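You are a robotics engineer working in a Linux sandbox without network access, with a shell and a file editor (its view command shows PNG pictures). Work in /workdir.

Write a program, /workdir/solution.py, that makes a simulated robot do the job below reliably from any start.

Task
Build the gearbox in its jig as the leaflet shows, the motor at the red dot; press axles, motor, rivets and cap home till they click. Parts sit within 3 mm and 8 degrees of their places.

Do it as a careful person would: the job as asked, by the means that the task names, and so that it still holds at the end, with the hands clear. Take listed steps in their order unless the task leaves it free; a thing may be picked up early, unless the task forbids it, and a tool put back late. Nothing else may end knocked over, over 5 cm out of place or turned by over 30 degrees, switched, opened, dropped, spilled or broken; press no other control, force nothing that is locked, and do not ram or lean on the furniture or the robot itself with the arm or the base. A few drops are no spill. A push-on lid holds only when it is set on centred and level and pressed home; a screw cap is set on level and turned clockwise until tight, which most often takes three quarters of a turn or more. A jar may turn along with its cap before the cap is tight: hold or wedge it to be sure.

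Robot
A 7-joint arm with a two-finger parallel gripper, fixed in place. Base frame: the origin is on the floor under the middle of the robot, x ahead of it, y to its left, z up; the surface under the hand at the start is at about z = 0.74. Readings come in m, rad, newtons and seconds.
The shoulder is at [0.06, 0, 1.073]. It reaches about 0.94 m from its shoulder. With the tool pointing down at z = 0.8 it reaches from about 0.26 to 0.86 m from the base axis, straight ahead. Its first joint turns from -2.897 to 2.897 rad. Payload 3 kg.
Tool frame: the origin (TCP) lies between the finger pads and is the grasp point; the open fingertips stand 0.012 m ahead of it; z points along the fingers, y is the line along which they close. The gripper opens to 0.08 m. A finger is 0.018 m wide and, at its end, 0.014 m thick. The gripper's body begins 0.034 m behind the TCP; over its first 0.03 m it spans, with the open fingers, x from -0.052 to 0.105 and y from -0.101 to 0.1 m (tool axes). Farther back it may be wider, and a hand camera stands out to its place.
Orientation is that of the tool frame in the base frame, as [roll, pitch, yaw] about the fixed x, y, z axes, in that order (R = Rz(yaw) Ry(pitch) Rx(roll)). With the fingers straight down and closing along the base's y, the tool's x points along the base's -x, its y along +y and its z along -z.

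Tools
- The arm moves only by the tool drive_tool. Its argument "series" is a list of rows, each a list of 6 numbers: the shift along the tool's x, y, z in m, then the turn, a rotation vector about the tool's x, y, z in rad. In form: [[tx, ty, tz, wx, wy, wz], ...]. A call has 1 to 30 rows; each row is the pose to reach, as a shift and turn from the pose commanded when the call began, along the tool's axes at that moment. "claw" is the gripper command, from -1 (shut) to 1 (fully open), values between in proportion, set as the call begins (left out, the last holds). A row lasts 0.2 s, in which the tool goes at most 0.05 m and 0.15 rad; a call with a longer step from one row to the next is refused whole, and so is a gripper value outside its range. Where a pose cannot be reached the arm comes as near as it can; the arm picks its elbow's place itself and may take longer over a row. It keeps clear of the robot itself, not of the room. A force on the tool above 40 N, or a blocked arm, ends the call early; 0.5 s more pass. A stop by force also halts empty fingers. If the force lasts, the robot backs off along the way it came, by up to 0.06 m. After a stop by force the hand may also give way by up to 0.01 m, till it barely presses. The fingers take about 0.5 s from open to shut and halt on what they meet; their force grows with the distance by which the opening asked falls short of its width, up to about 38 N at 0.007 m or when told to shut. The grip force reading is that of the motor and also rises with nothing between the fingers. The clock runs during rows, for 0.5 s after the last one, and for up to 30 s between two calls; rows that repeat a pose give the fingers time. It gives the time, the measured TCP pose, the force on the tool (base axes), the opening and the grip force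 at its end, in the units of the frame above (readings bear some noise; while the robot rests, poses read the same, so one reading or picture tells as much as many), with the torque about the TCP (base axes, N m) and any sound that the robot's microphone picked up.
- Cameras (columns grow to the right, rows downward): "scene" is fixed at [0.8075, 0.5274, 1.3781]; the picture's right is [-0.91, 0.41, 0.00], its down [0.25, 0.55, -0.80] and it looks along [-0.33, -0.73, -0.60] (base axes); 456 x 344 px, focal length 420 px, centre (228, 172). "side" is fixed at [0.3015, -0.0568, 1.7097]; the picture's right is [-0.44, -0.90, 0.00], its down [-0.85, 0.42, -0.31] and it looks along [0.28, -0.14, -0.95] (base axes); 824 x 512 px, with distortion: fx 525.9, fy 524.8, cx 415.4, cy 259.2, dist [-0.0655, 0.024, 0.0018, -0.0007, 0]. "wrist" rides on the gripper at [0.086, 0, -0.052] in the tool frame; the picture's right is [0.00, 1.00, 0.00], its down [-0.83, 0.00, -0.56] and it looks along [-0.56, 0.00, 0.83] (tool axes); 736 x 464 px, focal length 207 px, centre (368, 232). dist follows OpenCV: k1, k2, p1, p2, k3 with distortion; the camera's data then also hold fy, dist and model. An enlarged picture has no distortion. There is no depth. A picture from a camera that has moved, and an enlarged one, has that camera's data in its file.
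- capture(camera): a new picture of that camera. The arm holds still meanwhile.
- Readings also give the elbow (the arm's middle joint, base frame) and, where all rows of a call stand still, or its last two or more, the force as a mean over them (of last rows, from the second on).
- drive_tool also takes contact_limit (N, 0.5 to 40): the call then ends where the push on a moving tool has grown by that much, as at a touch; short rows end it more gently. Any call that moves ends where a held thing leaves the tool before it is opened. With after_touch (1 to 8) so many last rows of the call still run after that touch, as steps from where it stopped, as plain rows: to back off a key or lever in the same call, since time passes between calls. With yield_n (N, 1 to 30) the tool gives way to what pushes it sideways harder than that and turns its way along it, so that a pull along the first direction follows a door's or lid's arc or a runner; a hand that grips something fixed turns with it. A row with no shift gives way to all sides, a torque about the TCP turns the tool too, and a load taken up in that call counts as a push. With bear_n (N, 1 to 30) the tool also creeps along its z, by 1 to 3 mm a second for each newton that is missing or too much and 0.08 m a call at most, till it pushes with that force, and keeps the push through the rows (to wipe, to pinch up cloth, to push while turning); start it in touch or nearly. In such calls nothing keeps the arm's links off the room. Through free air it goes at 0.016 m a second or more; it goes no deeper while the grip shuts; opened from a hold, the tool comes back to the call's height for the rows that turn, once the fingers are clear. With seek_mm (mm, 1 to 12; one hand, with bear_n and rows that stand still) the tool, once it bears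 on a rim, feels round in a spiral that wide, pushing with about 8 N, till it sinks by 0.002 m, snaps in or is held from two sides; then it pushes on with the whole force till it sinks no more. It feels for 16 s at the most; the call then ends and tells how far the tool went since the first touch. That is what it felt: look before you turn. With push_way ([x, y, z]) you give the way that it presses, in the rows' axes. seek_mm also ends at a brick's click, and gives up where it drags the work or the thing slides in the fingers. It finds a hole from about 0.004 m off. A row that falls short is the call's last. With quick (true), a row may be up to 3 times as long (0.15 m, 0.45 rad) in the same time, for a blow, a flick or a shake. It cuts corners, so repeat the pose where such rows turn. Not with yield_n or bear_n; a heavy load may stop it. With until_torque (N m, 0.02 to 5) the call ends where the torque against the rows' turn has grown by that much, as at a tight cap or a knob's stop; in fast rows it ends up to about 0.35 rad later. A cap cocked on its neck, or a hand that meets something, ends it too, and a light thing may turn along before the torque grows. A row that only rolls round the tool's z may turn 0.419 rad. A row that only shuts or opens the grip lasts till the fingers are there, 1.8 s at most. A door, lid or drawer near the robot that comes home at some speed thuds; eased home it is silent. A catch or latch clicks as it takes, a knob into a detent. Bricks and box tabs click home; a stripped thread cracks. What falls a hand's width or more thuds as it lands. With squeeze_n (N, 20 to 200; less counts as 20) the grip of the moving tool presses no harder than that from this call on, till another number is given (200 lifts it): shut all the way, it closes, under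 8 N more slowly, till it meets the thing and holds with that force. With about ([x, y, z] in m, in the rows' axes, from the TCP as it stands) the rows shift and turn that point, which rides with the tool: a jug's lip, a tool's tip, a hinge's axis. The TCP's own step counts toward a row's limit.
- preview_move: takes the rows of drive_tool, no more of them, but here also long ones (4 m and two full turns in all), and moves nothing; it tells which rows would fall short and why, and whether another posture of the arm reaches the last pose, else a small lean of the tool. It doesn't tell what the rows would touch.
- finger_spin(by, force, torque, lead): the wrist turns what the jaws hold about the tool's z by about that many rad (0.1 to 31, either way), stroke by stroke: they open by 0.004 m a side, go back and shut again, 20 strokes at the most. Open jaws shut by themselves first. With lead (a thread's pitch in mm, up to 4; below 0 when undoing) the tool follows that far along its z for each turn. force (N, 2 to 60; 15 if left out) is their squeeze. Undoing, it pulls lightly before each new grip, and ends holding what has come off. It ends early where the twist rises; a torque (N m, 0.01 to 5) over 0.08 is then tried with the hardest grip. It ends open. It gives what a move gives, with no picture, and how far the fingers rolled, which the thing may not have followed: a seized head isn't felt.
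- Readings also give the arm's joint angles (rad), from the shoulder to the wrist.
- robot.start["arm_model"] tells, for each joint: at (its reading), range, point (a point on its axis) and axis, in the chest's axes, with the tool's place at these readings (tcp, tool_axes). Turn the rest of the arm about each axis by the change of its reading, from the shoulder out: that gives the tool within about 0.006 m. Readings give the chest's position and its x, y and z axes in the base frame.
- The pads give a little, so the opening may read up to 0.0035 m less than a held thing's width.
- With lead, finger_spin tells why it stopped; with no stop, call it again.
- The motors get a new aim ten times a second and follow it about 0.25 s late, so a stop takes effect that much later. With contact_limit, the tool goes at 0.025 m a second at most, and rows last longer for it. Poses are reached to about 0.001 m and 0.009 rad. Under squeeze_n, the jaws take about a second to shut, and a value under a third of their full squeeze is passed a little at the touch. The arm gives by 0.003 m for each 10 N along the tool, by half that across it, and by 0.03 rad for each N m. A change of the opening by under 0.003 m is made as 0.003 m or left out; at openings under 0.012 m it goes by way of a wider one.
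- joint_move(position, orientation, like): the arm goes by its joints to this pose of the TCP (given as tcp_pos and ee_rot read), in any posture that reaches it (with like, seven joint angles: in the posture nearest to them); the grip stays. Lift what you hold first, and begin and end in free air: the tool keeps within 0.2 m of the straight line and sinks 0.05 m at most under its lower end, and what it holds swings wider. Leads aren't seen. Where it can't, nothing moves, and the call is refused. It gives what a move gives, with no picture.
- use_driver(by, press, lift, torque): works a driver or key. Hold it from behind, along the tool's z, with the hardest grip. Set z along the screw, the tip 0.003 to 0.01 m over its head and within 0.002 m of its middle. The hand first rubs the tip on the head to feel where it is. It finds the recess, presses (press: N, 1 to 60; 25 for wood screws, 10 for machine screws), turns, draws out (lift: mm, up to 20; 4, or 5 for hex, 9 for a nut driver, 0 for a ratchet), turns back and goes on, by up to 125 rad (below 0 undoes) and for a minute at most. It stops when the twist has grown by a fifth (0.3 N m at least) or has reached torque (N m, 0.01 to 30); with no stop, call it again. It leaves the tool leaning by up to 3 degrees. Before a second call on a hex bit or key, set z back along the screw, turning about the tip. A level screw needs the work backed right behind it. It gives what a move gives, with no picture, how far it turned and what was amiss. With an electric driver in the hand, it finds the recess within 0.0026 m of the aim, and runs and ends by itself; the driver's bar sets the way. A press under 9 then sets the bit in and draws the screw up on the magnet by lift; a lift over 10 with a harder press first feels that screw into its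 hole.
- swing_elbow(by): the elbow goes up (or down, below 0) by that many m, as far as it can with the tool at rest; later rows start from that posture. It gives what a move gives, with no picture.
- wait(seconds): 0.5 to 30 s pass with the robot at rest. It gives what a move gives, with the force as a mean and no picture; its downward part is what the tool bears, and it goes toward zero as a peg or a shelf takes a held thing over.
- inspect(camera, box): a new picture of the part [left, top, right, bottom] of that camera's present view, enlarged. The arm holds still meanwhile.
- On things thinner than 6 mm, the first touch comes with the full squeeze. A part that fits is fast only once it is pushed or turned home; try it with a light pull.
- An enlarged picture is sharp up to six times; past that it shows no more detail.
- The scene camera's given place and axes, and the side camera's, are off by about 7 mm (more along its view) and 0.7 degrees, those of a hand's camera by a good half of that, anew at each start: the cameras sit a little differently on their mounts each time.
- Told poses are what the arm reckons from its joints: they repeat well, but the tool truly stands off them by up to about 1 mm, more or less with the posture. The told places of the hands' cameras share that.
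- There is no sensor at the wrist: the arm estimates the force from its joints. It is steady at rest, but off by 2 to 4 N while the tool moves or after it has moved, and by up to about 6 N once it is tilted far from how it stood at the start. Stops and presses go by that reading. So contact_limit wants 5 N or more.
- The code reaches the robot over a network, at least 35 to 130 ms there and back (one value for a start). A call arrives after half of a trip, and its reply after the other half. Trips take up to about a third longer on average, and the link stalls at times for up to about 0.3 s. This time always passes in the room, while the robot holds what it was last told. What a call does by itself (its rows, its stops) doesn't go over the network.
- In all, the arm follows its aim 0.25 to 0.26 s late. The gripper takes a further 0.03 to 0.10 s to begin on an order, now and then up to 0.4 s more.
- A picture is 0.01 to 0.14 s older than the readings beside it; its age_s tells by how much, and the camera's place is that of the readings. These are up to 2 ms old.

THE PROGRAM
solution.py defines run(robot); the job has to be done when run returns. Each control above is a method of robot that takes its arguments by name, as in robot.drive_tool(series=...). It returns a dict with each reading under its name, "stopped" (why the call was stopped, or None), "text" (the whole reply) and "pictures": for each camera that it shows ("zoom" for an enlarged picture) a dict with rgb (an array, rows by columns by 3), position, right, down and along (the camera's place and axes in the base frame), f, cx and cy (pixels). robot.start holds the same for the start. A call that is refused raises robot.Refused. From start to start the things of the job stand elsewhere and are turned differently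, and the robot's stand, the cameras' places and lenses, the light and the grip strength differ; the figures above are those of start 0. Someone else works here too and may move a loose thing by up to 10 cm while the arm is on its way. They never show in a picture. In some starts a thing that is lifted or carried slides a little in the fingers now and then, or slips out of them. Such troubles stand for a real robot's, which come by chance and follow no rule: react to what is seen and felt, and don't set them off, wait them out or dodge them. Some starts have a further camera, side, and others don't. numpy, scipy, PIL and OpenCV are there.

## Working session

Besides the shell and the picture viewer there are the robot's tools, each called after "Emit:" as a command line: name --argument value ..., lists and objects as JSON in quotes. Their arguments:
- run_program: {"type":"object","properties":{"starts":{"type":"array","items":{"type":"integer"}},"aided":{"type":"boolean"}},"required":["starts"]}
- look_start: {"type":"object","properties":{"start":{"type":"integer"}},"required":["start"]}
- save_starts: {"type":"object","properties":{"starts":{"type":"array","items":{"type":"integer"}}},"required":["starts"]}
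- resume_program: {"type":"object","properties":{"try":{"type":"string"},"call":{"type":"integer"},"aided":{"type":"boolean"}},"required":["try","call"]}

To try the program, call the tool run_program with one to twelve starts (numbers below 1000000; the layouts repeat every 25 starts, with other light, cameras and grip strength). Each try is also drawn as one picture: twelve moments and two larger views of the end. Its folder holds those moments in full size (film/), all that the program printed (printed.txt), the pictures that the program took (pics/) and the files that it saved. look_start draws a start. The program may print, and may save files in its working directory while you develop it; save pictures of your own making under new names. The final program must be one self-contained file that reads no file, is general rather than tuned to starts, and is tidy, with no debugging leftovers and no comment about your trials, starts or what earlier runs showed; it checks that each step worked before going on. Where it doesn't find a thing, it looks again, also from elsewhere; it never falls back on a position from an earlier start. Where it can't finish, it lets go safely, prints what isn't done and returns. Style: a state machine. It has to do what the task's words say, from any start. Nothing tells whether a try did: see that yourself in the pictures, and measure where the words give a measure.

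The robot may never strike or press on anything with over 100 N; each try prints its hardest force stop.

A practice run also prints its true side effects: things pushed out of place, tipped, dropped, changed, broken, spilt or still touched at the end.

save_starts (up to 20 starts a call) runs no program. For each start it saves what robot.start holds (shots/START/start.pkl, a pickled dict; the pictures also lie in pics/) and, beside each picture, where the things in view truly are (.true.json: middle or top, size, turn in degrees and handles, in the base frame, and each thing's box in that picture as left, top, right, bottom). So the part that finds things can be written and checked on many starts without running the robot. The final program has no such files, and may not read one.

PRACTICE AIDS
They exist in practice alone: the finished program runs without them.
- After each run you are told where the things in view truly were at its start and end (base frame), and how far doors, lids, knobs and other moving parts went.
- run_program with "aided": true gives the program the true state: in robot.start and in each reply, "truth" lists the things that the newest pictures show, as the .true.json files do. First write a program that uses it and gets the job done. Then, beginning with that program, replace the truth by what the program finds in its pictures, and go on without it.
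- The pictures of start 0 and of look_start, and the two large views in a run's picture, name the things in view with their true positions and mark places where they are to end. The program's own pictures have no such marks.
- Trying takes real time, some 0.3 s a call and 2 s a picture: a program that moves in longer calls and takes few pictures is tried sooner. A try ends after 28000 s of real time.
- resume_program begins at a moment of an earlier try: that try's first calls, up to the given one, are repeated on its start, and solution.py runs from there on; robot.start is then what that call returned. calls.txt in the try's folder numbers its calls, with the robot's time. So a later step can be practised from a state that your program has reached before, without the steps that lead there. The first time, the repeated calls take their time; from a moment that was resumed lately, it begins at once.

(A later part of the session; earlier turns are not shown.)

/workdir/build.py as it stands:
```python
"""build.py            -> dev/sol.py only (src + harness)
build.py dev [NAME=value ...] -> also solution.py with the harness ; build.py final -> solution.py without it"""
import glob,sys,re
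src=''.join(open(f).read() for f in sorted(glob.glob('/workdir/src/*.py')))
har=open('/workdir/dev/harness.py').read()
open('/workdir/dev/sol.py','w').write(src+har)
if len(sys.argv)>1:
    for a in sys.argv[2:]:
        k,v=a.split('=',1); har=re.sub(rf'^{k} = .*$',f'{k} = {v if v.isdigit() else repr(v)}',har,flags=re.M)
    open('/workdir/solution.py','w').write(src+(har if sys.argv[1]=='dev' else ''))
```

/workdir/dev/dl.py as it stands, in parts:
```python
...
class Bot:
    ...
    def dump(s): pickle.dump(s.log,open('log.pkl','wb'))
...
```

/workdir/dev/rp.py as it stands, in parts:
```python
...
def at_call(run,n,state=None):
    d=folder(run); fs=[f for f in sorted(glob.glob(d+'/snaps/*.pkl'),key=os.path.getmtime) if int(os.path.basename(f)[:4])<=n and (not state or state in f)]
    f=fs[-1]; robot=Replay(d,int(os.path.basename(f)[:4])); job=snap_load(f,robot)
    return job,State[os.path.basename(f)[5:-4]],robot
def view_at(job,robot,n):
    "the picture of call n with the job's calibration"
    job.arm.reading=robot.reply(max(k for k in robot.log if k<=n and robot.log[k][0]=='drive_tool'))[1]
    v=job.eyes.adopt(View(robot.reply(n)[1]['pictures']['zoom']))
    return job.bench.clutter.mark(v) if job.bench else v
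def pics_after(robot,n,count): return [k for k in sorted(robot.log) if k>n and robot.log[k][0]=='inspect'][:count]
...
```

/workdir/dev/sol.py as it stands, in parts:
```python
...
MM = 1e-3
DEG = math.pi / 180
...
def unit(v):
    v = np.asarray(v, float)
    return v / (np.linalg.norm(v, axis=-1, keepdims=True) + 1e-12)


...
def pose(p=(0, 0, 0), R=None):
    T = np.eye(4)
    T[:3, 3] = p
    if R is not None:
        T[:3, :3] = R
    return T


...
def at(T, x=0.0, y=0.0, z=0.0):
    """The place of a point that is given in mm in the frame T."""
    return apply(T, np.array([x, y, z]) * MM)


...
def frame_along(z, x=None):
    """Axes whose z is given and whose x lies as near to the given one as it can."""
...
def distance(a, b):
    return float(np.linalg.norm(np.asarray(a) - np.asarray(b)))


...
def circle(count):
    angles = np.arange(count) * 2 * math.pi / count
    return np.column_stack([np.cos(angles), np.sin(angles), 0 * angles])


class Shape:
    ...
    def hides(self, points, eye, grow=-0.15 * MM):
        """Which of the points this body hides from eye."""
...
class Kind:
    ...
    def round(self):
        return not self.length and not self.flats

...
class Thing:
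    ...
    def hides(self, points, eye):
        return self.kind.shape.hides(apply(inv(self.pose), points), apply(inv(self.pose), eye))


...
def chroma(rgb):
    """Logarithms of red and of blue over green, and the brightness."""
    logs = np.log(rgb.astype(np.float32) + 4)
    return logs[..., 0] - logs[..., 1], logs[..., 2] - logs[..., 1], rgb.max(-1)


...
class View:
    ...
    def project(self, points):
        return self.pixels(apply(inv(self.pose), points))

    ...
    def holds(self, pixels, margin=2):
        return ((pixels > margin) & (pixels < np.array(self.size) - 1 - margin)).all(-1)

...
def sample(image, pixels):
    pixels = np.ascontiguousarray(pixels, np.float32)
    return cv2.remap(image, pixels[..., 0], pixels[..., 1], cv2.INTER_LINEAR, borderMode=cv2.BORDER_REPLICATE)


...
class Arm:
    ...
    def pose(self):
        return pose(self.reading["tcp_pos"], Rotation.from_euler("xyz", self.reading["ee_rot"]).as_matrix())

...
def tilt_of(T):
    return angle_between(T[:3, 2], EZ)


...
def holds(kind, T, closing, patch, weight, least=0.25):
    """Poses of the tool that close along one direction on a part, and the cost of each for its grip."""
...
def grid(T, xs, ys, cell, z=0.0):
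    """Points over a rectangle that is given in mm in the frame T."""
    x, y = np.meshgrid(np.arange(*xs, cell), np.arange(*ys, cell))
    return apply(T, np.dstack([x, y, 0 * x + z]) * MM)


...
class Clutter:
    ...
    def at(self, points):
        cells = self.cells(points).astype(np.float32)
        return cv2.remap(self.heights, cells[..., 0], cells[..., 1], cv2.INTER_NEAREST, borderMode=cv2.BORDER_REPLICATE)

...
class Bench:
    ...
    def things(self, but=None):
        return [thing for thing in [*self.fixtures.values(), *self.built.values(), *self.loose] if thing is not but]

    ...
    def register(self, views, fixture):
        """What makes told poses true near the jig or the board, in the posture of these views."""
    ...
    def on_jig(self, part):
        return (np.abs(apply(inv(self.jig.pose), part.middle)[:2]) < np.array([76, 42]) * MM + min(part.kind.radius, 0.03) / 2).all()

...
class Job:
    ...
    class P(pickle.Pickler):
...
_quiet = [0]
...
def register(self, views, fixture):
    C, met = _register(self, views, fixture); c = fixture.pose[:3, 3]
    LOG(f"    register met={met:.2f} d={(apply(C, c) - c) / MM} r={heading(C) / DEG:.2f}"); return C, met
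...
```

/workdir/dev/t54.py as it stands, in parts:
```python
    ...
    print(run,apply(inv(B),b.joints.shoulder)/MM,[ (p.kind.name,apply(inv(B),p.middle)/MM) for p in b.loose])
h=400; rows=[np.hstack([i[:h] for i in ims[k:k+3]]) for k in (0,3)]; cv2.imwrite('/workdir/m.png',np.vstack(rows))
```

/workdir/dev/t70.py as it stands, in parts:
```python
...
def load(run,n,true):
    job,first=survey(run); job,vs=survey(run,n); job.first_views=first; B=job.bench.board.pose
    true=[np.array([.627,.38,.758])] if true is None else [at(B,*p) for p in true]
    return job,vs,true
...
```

```bash
cd /workdir && python build.py && python build.py dev && cd dev && python - <<'E'
import pickle
from collections import Counter
L=pickle.load(open('/tmp/axl.pkl','rb'))
print(Counter(o[0] for o in L))
for o in L:
    if int(o[0][:3])>=33: print(o)
E
```

```text
Counter({'050_start504': 36, '032_start19': 28, '037_start209': 23, '023_start15': 21, '023_start16': 21, '050_start500': 21, '021_start3': 20, '021_start6': 20, '021_start4': 18, '034_start1': 18, '020_start1': 4, '021_start8': 3, '037_start204': 3, '043_start309': 3, '036_start24': 2, '040_start209': 2, '050_start512': 2, '033_start22': 1})
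('033_start22', 123, 'LOCATE', 0.62, [-175, -69, 2])
('034_start1', 148, 'LOCATE', 0.54, [-236, -126, 22])
('034_start1', 213, 'LOCATE', 0.44, [-203, -118, 22])
('034_start1', 219, 'LOCATE', 0.26, [-203, -118, 22])
('034_start1', 224, 'LOCATE', 0.21, [38, 55, 29])
('034_start1', 228, 'LOCATE', 0.21, [-140, 60, 33])
('034_start1', 252, 'LOCATE', 0.32, [-247, -89, 15])
('034_start1', 256, 'LOCATE', 0.36, [-313, -119, 24])
('034_start1', 261, 'LOCATE', 0.28, [-307, -90, 20])
('034_start1', 289, 'LOCATE', 0.4, [-255, -108, 15])
('034_start1', 293, 'LOCATE', 0.29, [-255, -108, 15])
('034_start1', 298, 'LOCATE', 0.23, [-341, -120, 18])
('034_start1', 303, 'LOCATE', 0.39, [-311, -102, 16])
('034_start1', 309, 'LOCATE', 0.51, [-328, -104, 14])
('034_start1', 313, 'LOCATE', 0.57, [-341, -113, 14])
('034_start1', 320, 'LOCATE', 0.4, [-341, -113, 23])
('034_start1', 352, 'LOCATE', 0.54, [-323, -108, 24])
('034_start1', 356, 'LOCATE', 0.41, [-330, -113, 37])
('034_start1', 367, 'LOCATE', 0.33, [-330, -113, 37])
('036_start24', 100, 'LOCATE', 0.75, [-176, -70, 6])
('036_start24', 114, 'LOCATE', 0.85, [-124, -225, 1])
('037_start204', 82, 'LOCATE', 0.81, [-123, -73, 7])
('037_start204', 100, 'LOCATE', 0.86, [-277, -249, 1])
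('037_start204', 153, 'LOCATE', 0.68, [-172, -62, 6])
('037_start209', 138, 'LOCATE', 0.59, [-265, -107, 13])
('037_start209', 167, 'LOCATE', 0.61, [-265, -107, 13])
('037_start209', 171, 'LOCATE', 0.51, [-265, -107, 13])
('037_start209', 176, 'LOCATE', 0.59, [-265, -107, 13])
('037_start209', 181, 'LOCATE', 0.63, [-265, -107, 13])
('037_start209', 203, 'LOCATE', 0.46, [-266, -106, 14])
('037_start209', 207, 'LOCATE', 0.7, [-341, -81, 24])
('037_start209', 211, 'LOCATE', 0.44, [-341, -81, 24])
('037_start209', 215, 'LOCATE', 0.33, [-273, -76, 29])
('037_start209', 219, 'LOCATE', 0.43, [-307, -92, 48])
('037_start209', 241, 'LOCATE', 0.58, [-353, -139, 15])
('037_start209', 252, 'LOCATE', 0.48, [-353, -139, 15])
('037_start209', 274, 'LOCATE', 0.41, [-358, -65, 15])
('037_start209', 279, 'LOCATE', 0.64, [-423, -183, 2])
('037_start209', 283, 'LOCATE', 0.38, [23, -262, 20])
('037_start209', 287, 'LOCATE', 0.64, [64, 32, 17])
('037_start209', 294, 'LOCATE', 0.64, [65, 33, 17])
('037_start209', 302, 'LOCATE', 0.68, [63, 33, 17])
('037_start209', 321, 'LOCATE', 0.07, [63, 33, 17])
('037_start209', 343, 'LOCATE', 0.68, [-342, -254, 16])
('037_start209', 349, 'LOCATE', 0.56, [-336, -253, 16])
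('037_start209', 359, 'LOCATE', 0.72, [-334, -252, 17])
('037_start209', 366, 'LOCATE', 0.66, [-335, -253, 16])
('040_start209', 138, 'LOCATE', 0.62, [-265, -107, 13])
('040_start209', 205, 'LOCATE', 0.88, [-387, -259, 1])
('043_start309', 112, 'LOCATE', 0.58, [-267, -79, 13])
('043_start309', 203, 'LOCATE', 0.83, [-423, -222, 2])
('043_start309', 221, 'LOCATE', 0.83, [-98, -189, 1])
('050_start500', 166, 'LOCATE', 0.53, [-200, -96, 10])
('050_start500', 170, 'LOCATE', 0.52, [-328, 78, 29])
('050_start500', 175, 'LOCATE', 0.54, [-314, 69, 41])
('050_start500', 229, 'LOCATE', 0.62, [-465, -250, 16])
('050_start500', 236, 'LOCATE', 0.3, [-465, -250, 16])
('050_start500', 258, 'LOCATE', 0.74, [-341, -99, 16])
('050_start500', 262, 'LOCATE', 0.5, [-341, -99, 16])
('050_start500', 266, 'LOCATE', 0.37, [-463, -240, 12])
('050_start500', 270, 'LOCATE', 0.56, [-200, -98, 11])
('050_start500', 274, 'LOCATE', 0.73, [-312, 67, 29])
('050_start500', 295, 'LOCATE', 0.51, [-312, 67, 29])
('050_start500', 317, 'LOCATE', 0.7, [97, -166, 4])
('050_start500', 321, 'LOCATE', 0.4, [97, -165, 5])
('050_start500', 325, 'LOCATE', 0.69, [101, -165, 2])
('050_start500', 329, 'LOCATE', 0.51, [98, -164, 2])
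('050_start500', 333, 'LOCATE', 0.48, [44, -125, 7])
('050_start500', 337, 'LOCATE', 0.39, [153, -181, 22])
('050_start500', 341, 'LOCATE', 0.43, [137, -305, 12])
('050_start500', 375, 'VERIFY', 0.3, [-296, -144, 7])
('050_start500', 379, 'VERIFY', 0.67, [-279, -94, 32])
('050_start500', 383, 'LOCATE', 0.69, [-279, -94, 32])
('050_start504', 170, 'LOCATE', 0.78, [-35, -74, 8])
('050_start504', 191, 'LOCATE', 0.07, [-90, -58, -10])
('050_start504', 213, 'LOCATE', 0.41, [-109, 43, 11])
('050_start504', 217, 'LOCATE', 0.53, [69, -243, 23])
('050_start504', 221, 'LOCATE', 0.63, [-305, 51, 42])
('050_start504', 238, 'LOCATE', 0.6, [-304, 50, 42])
('050_start504', 254, 'LOCATE', 0.68, [-304, 53, 40])
('050_start504', 258, 'LOCATE', 0.66, [-309, 51, 43])
('050_start504', 304, 'VERIFY', 0.46, [-389, -265, 14])
('050_start504', 308, 'VERIFY', 0.5, [-307, -257, 14])
('050_start504', 312, 'VERIFY', 0.49, [-352, -274, 14])
('050_start504', 319, 'VERIFY', 0.6, [-257, -220, 3])
('050_start504', 346, 'LOCATE', 0.25, [-257, -220, 3])
('050_start504', 368, 'LOCATE', 0.74, [-340, -79, 16])
('050_start504', 372, 'LOCATE', 0.73, [-339, -83, 20])
('050_start504', 408, 'VERIFY', 0.39, [-260, -130, 30])
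('050_start504', 413, 'VERIFY', 0.47, [-337, -113, 30])
('050_start504', 418, 'VERIFY', 0.55, [-322, -78, 29])
('050_start504', 422, 'VERIFY', 0.38, [-277, -106, 58])
('050_start504', 444, 'VERIFY', 0.44, [98, 89, 4])
('050_start504', 448, 'VERIFY', 0.44, [114, -235, 9])
('050_start504', 453, 'VERIFY', 0.55, [180, -233, 16])
('050_start504', 458, 'VERIFY', 0.47, [140, -233, 12])
('050_start504', 487, 'LOCATE', 0.39, [134, 81, 12])
('050_start504', 491, 'LOCATE', 0.47, [-339, -113, 29])
('050_start504', 496, 'LOCATE', 0.46, [-324, -79, 29])
('050_start504', 501, 'LOCATE', 0.4, [-186, -128, 6])
('050_start504', 523, 'LOCATE', 0.4, [200, -75, 10])
('050_start504', 527, 'LOCATE', 0.36, [58, 73, 13])
('050_start504', 531, 'LOCATE', 0.38, [125, -243, 33])
('050_start504', 535, 'LOCATE', 0.38, [68, -246, 29])
('050_start504', 574, 'VERIFY', 0.34, [-185, -281, 13])
('050_start504', 578, 'VERIFY', 0.4, [-265, -302, 12])
('050_start504', 582, 'VERIFY', 0.39, [-176, -242, 17])
('050_start504', 586, 'VERIFY', 0.52, [-295, -304, 23])
('050_start504', 608, 'VERIFY', 0.57, [105, 22, 17])
('050_start512', 199, 'LOCATE', 0.78, [-105, -65, 7])
('050_start512', 218, 'LOCATE', 0.87, [-337, -250, 2])
```

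```bash
cd /workdir/dev && cat dims.py | head -30; cat > t109.py <<'E'
"redoes axle LOCATEs, saves T and thumbnails"
from dims import *
import multiprocessing as mp
L=[o for o in pickle.load(open('/tmp/axl.pkl','rb')) if int(o[0][:3])>=32]
def one(o):
    run,n,st,sc0,b=o
    try:
        job,_,robot=at_call(run,n,st); ks=pics_after(robot,robot.n,2)
        vs=[view_at(job,robot,k) for k in ks]
    except Exception as e: return None
    p=job.part; bench=job.bench
    if bench.built and bench.on_jig(p):
        err,_=bench.register(vs,bench.jig)
        for v in vs: v.pose=err@v.pose
    sol._quiet[0]+=1
    sc,T=ib(p.kind,p.middle,vs,bench.things(p),bench.floor,p.pose)
    ims=[]
    for v in vs:
        c=v.project(at(T,z=16.5)); r=int(v.f*1.6*p.kind.radius/distance(v.eye,p.middle))
        im=cv2.resize(cv2.getRectSubPix(v.rgb,(2*r,2*r),tuple(map(float,c))),(200,200))
        for z in (-2,35):
            q=(v.project(at(T,z=z))-c+r)*100/r; cv2.circle(im,tuple(np.int32(q)),2,(255,0,255),-1)
        ims.append(im)
    return (run,n,st,sc,T,np.hstack(ims))
if __name__=='__main__':
    with mp.Pool(2) as P: R=[r for r in P.map(one,L,1) if r]
    pickle.dump(R,open('/tmp/axr.pkl','wb')); print(len(R))
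E
time OMP_NUM_THREADS=1 python t109.py 2>&1 | tail -5
```

```text
from fv import *
from scipy.optimize import minimize
def loc(run,n):
    job,st,robot=at_call(run,n,'LOCATE'); p=job.part; vs=[view_at(job,robot,k) for k in pics_after(robot,robot.n,2)]
    sol._quiet[0]+=1; sc,T=ib(p.kind,p.middle,vs,job.bench.things(p),job.bench.floor,p.pose); sol._quiet[0]-=1
    return job,vs,T
def measure(mk,dims,free,vs,T,spread=(2,2,2,.01,.01,.01),others=(),widths=(0.6,0.4,0.3,0.2,0.15,0.1,0.1)):
    "fit with shapes whose point count is frozen by a fixed sampling"
    d=dict(dims); sp=np.r_[np.array(spread[:3])*MM,np.array(spread[3:])*DEG,np.full(len(free),1.0)]; x=np.zeros(len(sp))
    D=lambda x:{**dims,**{f:dims[f]+x[6+i] for i,f in enumerate(free)}}
    for w in widths:
        S=mk(D(x)); To=nudged(T,x[:6]); G=[]
        for v in vs:
            pts,px,nr=seen_edges(v,S,To,others); eye=apply(inv(To),v.eye); J=np.zeros((len(pts),len(x)))
            for i in range(6): J[:,i]=((v.project(apply(nudged(T,x[:6]+1e-6*np.eye(6)[i]),pts))-px)*nr).sum(1)/1e-6
            allp=S.edges(eye)[0]; idx=[int(np.argmin(((allp-p)**2).sum(1))) for p in pts]
            for i in range(len(free)):
                for h in (1e-4,-1e-4):
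                    a=mk(D(x+h*np.eye(len(x))[6+i])).edges(eye)[0]
                    if len(a)==len(allp): J[:,6+i]=((v.project(apply(To,a[idx]))-px)*nr).sum(1)/h; break
            sg=max(w*v.f*MM/distance(v.eye,To[:3,3]),1.); G.append((J,*edge_peaks(v,px,nr,2.5*sg),np.full(len(pts),sg)))
        J,pk,st,sg=(np.concatenate(g) for g in zip(*G)); step=np.zeros(len(x))
        for _ in range(5):
            lk=st*np.exp(-.5*((pk-(J@step)[:,None])/sg[:,None])**2); W=lk/(lk.sum(1,keepdims=True)+.25)
            step=np.linalg.solve(J.T@(J*(W.sum(1)/sg**2)[:,None])+np.diag(sp**-2.),J.T@((W*pk).sum(1)/sg**2)-x/sp**2)
        x=x+step
    print('met',round(lk.max(1).mean(),2),{f:round(float(D(x)[f]),2) for f in free},end=' ')
    return D(x),nudged(T,x[:6])
139
real	2m34.895s
user	4m41.979s
sys	0m9.178s
```

```bash
cd /workdir/dev && cat > t110.py <<'E'
from dims import *
R=pickle.load(open('/tmp/axr.pkl','rb'))
R=[(i,r) for i,r in enumerate(R) if r[3]>=0.48]
print(len(R))
for part,name in ((R[:len(R)//2],'m1'),(R[len(R)//2:],'m2')):
    ims=[]
    for i,(run,n,st,sc,T,im) in part:
        im=cv2.resize(im[:,:,::-1].copy(),(320,160)); cv2.putText(im,f'{i} {run[9:]}:{n} {sc:.2f} t{min(tilt_of(T),math.pi-tilt_of(T))/DEG:.0f}',(3,14),0,0.5,(0,255,255),2); ims.append(im)
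    while len(ims)%5: ims.append(ims[0]*0)
    cv2.imwrite(f'/workdir/{name}.png',np.vstack([np.hstack(ims[i:i+5]) for i in range(0,len(ims),5)]))
E
python t110.py
```

```text
83
```

View /workdir/m1.png

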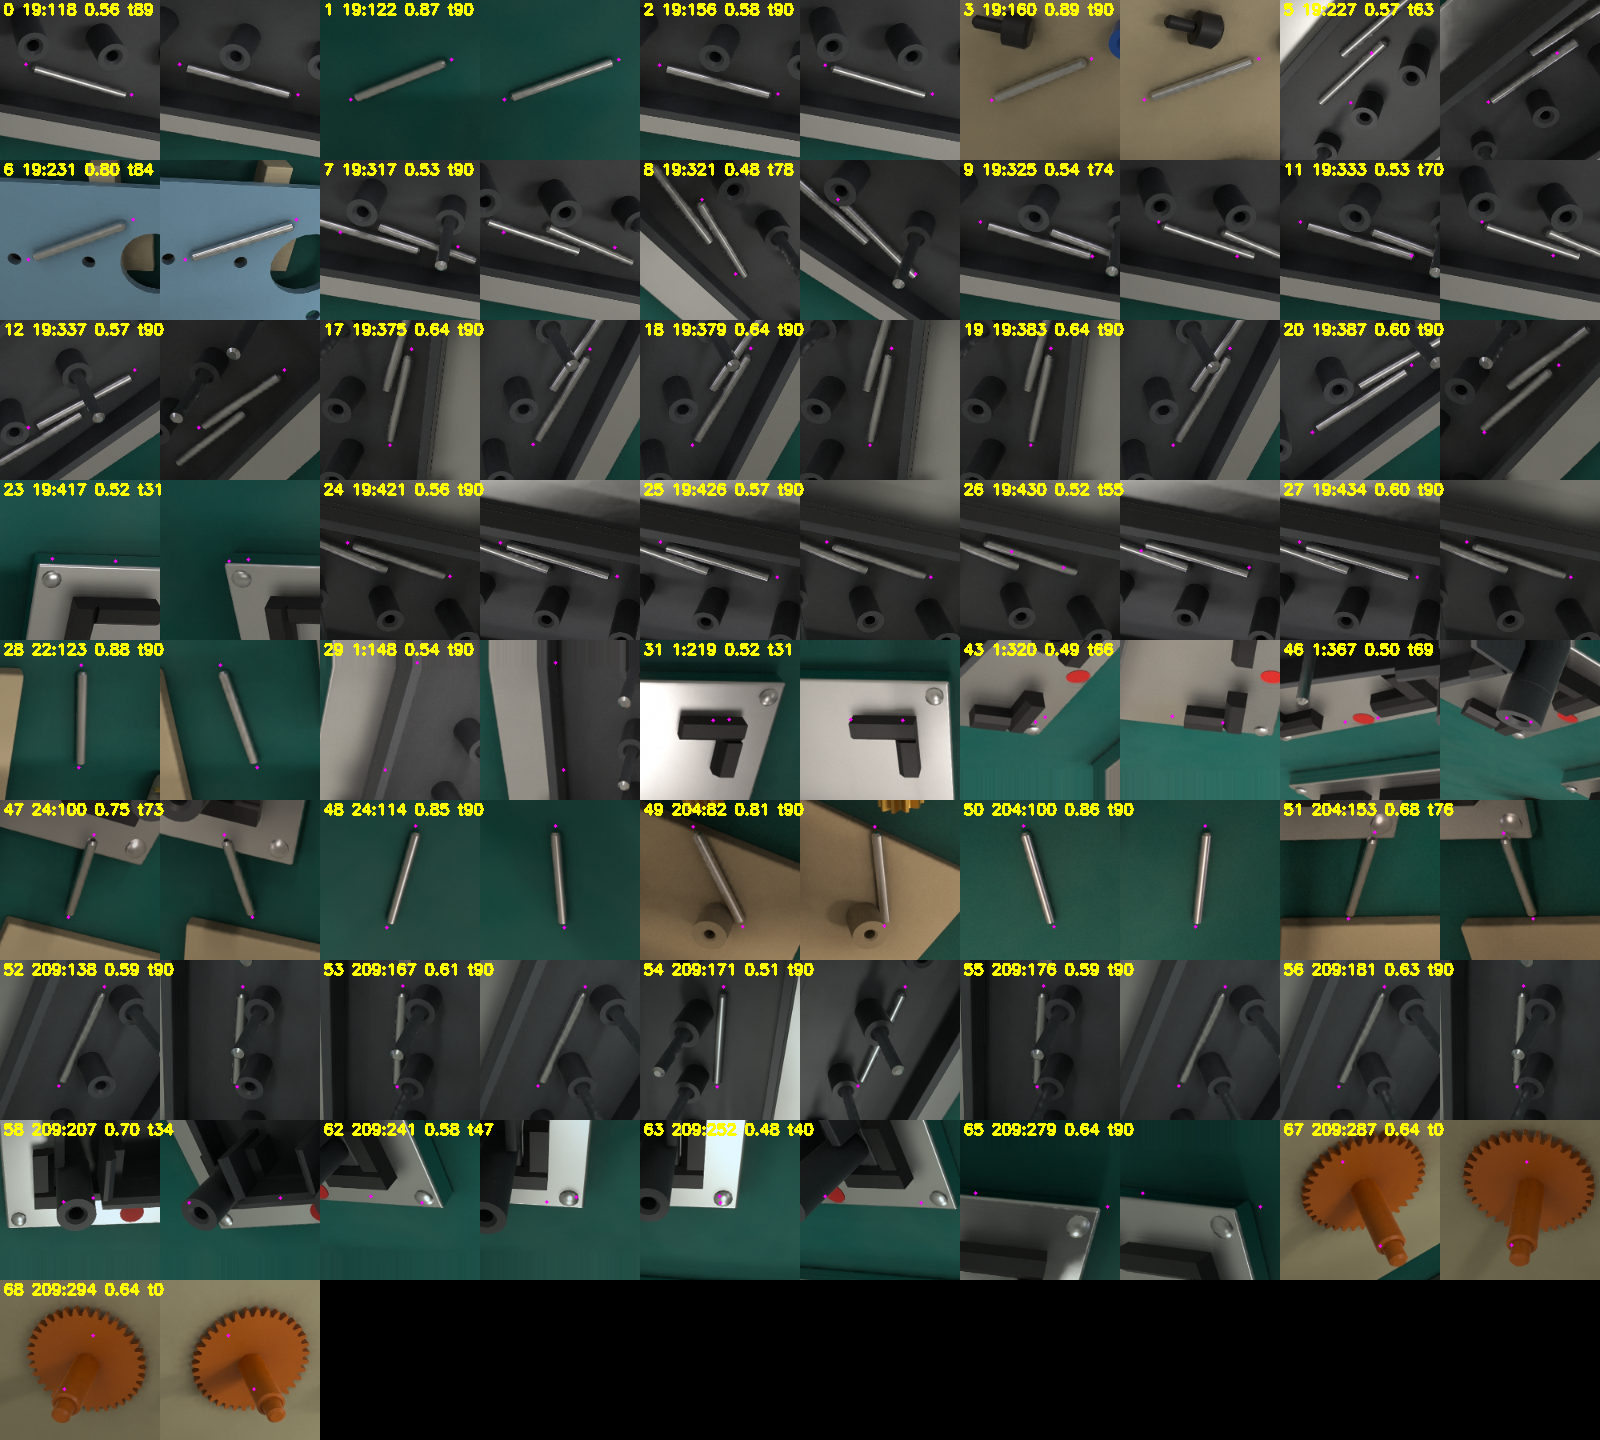

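View /workdir/m2.png

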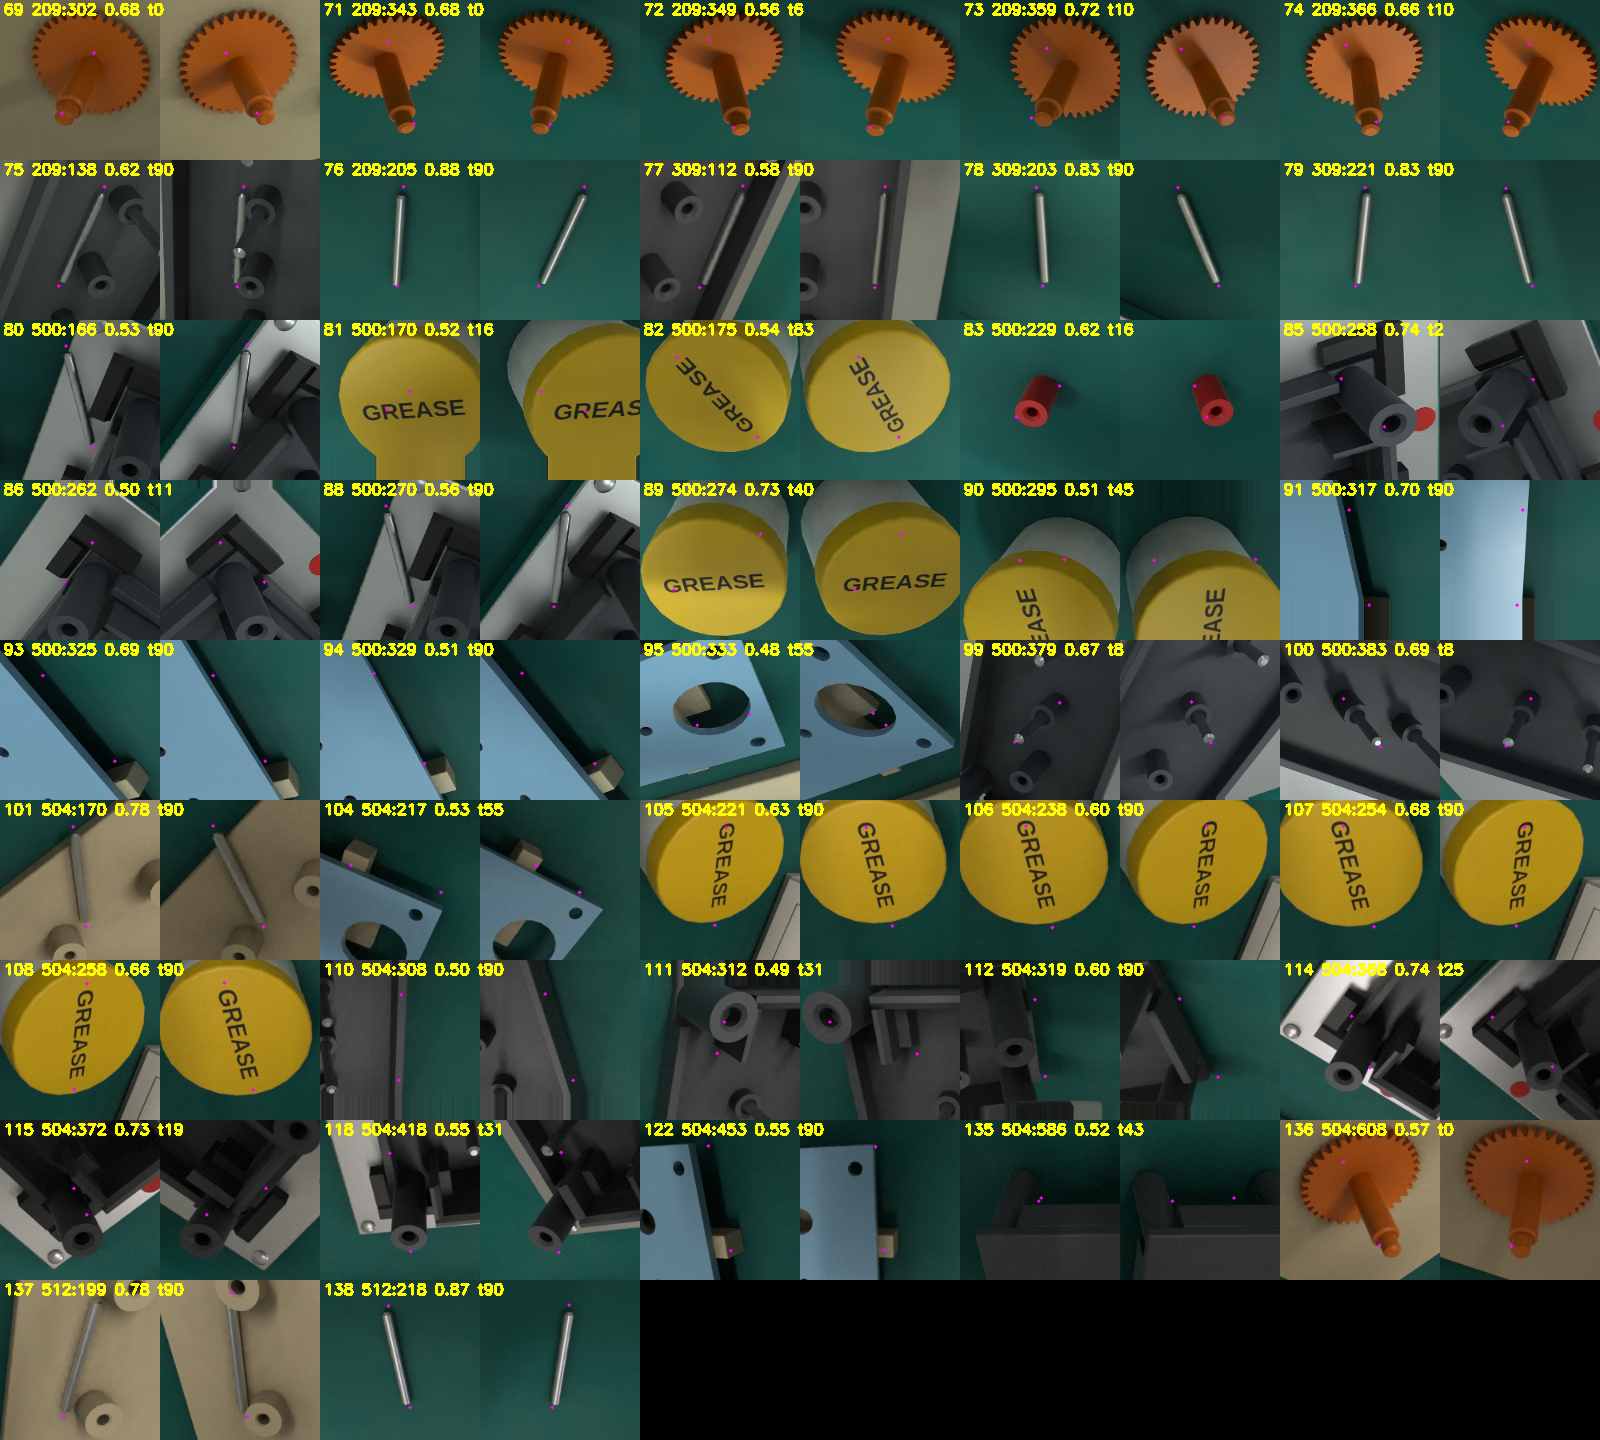

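```bash
cd /workdir/dev && cat > t111.py <<'E'
"caches the views and surroundings of the axle set"
from dims import *
R=pickle.load(open('/tmp/axr.pkl','rb')); out=[]
for i,(run,n,st,sc,T,im) in enumerate(R):
    job,_,robot=at_call(run,n,st); vs=[view_at(job,robot,k) for k in pics_after(robot,robot.n,2)]
    p,bench=job.part,job.bench
    if bench.built and bench.on_jig(p):
        err,_=bench.register(vs,bench.jig)
        for v in vs: v.pose=err@v.pose
    rows=[]
    for v in vs:
        axes=frame_along(T[:3,2],v.eye-at(T,z=16.5))
        pts=grid(pose(T[:3,3],axes[:,[1,2,0]]),(-4,4.1),(-8,41.1),0.2)
        c=sample(v.light*v.gains**2.2,v.project(pts))
        hid=np.zeros(len(pts),bool)
        for t in bench.things(p): hid|=t.hides(pts[:,20]+unit(v.eye-pts[0,20])*2*MM,v.eye)
        rows.append((c,hid|~v.holds(v.project(pts[:,20]))))
    out.append(rows)
pickle.dump(out,open('/tmp/axp.pkl','wb'))
E
time OMP_NUM_THREADS=1 python t111.py && cat > t112.py <<'E'
from dims import *
R=pickle.load(open('/tmp/axr.pkl','rb')); P=pickle.load(open('/tmp/axp.pkl','rb'))
REAL=[0,1,2,3,6,7,12,17,18,19,20,24,25,27,28,47,48,49,50,51,52,53,54,55,56,75,76,77,78,79,80,88,101,137,138]
MIS=[5,8,9,11,26]
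ims=[]
fal=[i for i,r in enumerate(R) if i not in REAL+MIS and abs(r[4][2,2])<0.75 and r[3]>0.42]
for grp in (REAL[:18],REAL[18:],fal[:18],fal[18:36]):
    row=[]
    for i in grp:
        im=np.hstack([np.uint8(np.clip(c,0,1)**(1/2.2)*255)[:,:,::-1] for c,h in P[i]]+[np.zeros((246,4,3),np.uint8)]).copy()
        cv2.putText(im,str(i),(3,14),0,0.5,(0,255,255),1); row.append(im)
    while len(row)<18: row.append(ims[0][:,:86]*0)
    ims.append(np.hstack(row))
cv2.imwrite('/workdir/m.png',np.vstack(ims))
E
python t112.py
```

```text
real	1m16.584s
user	1m9.582s
sys	0m6.850s
```

View /workdir/m.png

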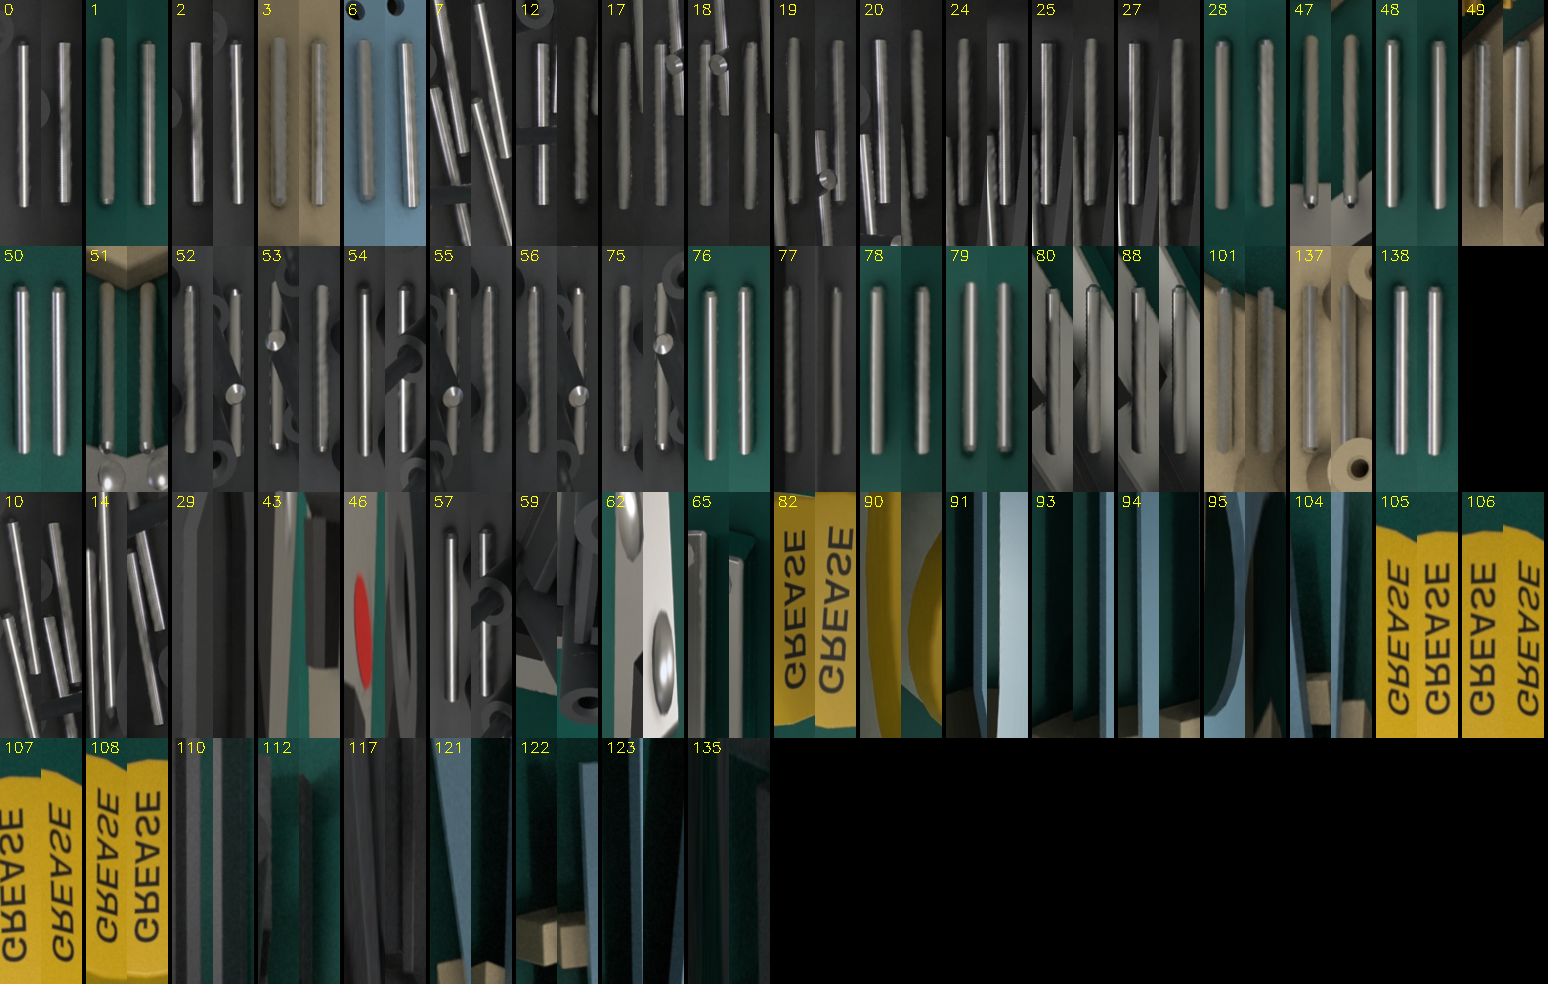

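```bash
cd /workdir/dev && cat > t113.py <<'E'
from dims import *
R=pickle.load(open('/tmp/axr.pkl','rb')); P=pickle.load(open('/tmp/axp.pkl','rb'))
REAL=[0,1,2,3,6,12,17,18,19,20,24,25,27,28,47,48,49,50,51,52,53,54,55,56,57,75,76,77,78,79,80,88,101,137,138]
MIS=[5,7,8,9,10,11,14,26]
x=np.arange(-4,4.1,.2); z=np.arange(-8,41.1,.2)
def streak(c,hid):
    rgb=255*np.clip(c,0,1)**(1/2.2)
    rgb=cv2.blur(rgb,(1,5))
    r,b,v=chroma(rgb)
    grey=np.exp(-0.5*(((r-0.02)/0.12)**2+((b+0.05)/0.12)**2))
    g=np.log(v*grey+8)
    core=g[:,abs(x)<=0.9].max(1)
    flank=np.maximum(g[:,(x<-0.5)&(x>-2.3)].min(1),g[:,(x>0.5)&(x<2.3)].min(1))
    hit=np.clip((core-flank)/0.25-0.2,0,1)*(core>math.log(50))
    ins=(z>1)&(z<32)&~hid
    return hit[ins].sum()/(ins.sum()+5),hit[z<-3].mean(),hit[z>36].mean()
for name,ids in (('real',REAL),('mis',MIS),('false',[i for i,r in enumerate(R) if i not in REAL+MIS and abs(r[4][2,2])<0.75])):
    print(name)
    for i in ids:
        s=np.array([streak(*p) for p in P[i]]); m=s.mean(0); sc=m[0]-0.5*(m[1]+m[2])
        if name!='false' or sc>0.15: print(f' {i} {R[i][3]:.2f} -> {sc:.2f}',np.round(s,2).tolist())
E
python t113.py
```

```text
real
 0 0.56 -> 0.96 [[0.97, 0.02, 0.0], [0.97, 0.0, 0.0]]
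 1 0.87 -> 0.97 [[0.97, 0.0, 0.0], [0.97, 0.0, 0.0]]
 2 0.58 -> 0.97 [[0.97, 0.0, 0.0], [0.97, 0.0, 0.0]]
 3 0.89 -> 0.97 [[0.97, 0.0, 0.0], [0.97, 0.0, 0.0]]
 6 0.80 -> 0.97 [[0.97, 0.0, 0.0], [0.97, 0.0, 0.0]]
 12 0.57 -> 0.86 [[0.77, 0.03, 0.0], [0.97, 0.0, 0.0]]
 17 0.64 -> 0.96 [[0.97, 0.0, 0.0], [0.97, 0.02, 0.0]]
 18 0.64 -> 0.97 [[0.97, 0.0, 0.0], [0.97, 0.0, 0.0]]
 19 0.64 -> 0.78 [[0.97, 0.0, 0.0], [0.97, 0.0, 0.76]]
 20 0.60 -> 0.84 [[0.97, 0.0, 0.5], [0.96, 0.0, 0.0]]
 24 0.56 -> 0.96 [[0.97, 0.0, 0.0], [0.97, 0.0, 0.03]]
 25 0.57 -> 0.74 [[0.52, 0.0, 0.0], [0.97, 0.0, 0.0]]
 27 0.60 -> 0.95 [[0.97, 0.0, 0.06], [0.97, 0.0, 0.0]]
 28 0.88 -> 0.97 [[0.97, 0.0, 0.0], [0.97, 0.0, 0.0]]
 47 0.75 -> 0.97 [[0.97, 0.0, 0.0], [0.97, 0.0, 0.0]]
 48 0.85 -> 0.97 [[0.97, 0.0, 0.0], [0.97, 0.0, 0.0]]
 49 0.81 -> 0.97 [[0.97, 0.0, 0.0], [0.97, 0.0, 0.0]]
 50 0.86 -> 0.97 [[0.97, 0.0, 0.0], [0.97, 0.0, 0.0]]
 51 0.68 -> 0.81 [[0.97, 0.0, 0.65], [0.97, 0.0, 0.0]]
 52 0.59 -> 0.93 [[0.97, 0.0, 0.0], [0.96, 0.0, 0.13]]
 53 0.61 -> 0.88 [[0.96, 0.23, 0.1], [0.97, 0.01, 0.0]]
 54 0.51 -> 0.92 [[0.97, 0.0, 0.0], [0.96, 0.0, 0.17]]
 55 0.59 -> 0.89 [[0.96, 0.11, 0.19], [0.97, 0.0, 0.0]]
 56 0.63 -> 0.90 [[0.97, 0.0, 0.0], [0.96, 0.07, 0.2]]
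 57 0.46 -> 0.81 [[0.97, 0.0, 0.0], [0.74, 0.0, 0.17]]
 75 0.62 -> 0.95 [[0.97, 0.0, 0.0], [0.96, 0.07, 0.0]]
 76 0.88 -> 0.97 [[0.96, 0.0, 0.0], [0.97, 0.0, 0.0]]
 77 0.58 -> 0.97 [[0.97, 0.0, 0.0], [0.97, 0.0, 0.0]]
 78 0.83 -> 0.97 [[0.97, 0.0, 0.0], [0.97, 0.0, 0.0]]
 79 0.83 -> 0.97 [[0.97, 0.0, 0.0], [0.97, 0.0, 0.0]]
 80 0.53 -> 0.78 [[0.8, 0.0, 0.25], [0.94, 0.14, 0.0]]
 88 0.56 -> 0.78 [[0.79, 0.0, 0.23], [0.94, 0.12, 0.0]]
 101 0.78 -> 0.97 [[0.97, 0.0, 0.0], [0.97, 0.0, 0.0]]
 137 0.78 -> 0.91 [[0.97, 0.0, 0.0], [0.91, 0.0, 0.09]]
 138 0.87 -> 0.97 [[0.97, 0.0, 0.0], [0.97, 0.0, 0.0]]
mis
 5 0.57 -> 0.35 [[0.77, 0.05, 0.61], [0.77, 0.03, 1.0]]
 7 0.53 -> 0.58 [[0.91, 0.68, 0.0], [0.83, 0.48, 0.0]]
 8 0.48 -> 0.72 [[0.86, 0.0, 0.13], [0.96, 0.61, 0.03]]
 9 0.54 -> 0.59 [[0.93, 0.0, 0.0], [0.93, 1.0, 0.38]]
 10 0.46 -> 0.75 [[0.85, 0.0, 0.2], [0.91, 0.0, 0.31]]
 11 0.53 -> 0.81 [[0.91, 0.0, 0.0], [0.91, 0.0, 0.41]]
 14 0.43 -> 0.61 [[0.97, 1.0, 0.31], [0.91, 0.0, 0.0]]
 26 0.52 -> 0.13 [[0.96, 1.0, 1.0], [0.8, 0.0, 1.0]]
false
 44 0.36 -> 0.28 [[0.89, 0.33, 0.32], [0.0, 0.0, 0.0]]
 45 0.42 -> 0.40 [[0.04, 0.0, 0.0], [0.93, 0.0, 0.35]]
 65 0.64 -> 0.23 [[0.97, 0.0, 1.0], [0.0, 0.0, 0.0]]
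```

```bash
cd /workdir && ls runs/050_start504 | head -20; python dev/an.py 050_start504 150 225 | cut -c1-330
```

```text
calls.txt
film
film.png
log.pkl
pics
printed.txt
snaps
solution.py
start.pkl
trace.txt
== 050_start504 SEARCH152 
170 axle: L170(.78 t90) holder8.5,34/56 L191(.07 t180)>SEARCH SEARCH195 L213(.41 t60)>CHOOSE L217(.53 t30)>CHOOSE L221(.63 t90) lying9.8,4/4 pick225>LOCATE[met=0.56 gap=10.1]
```

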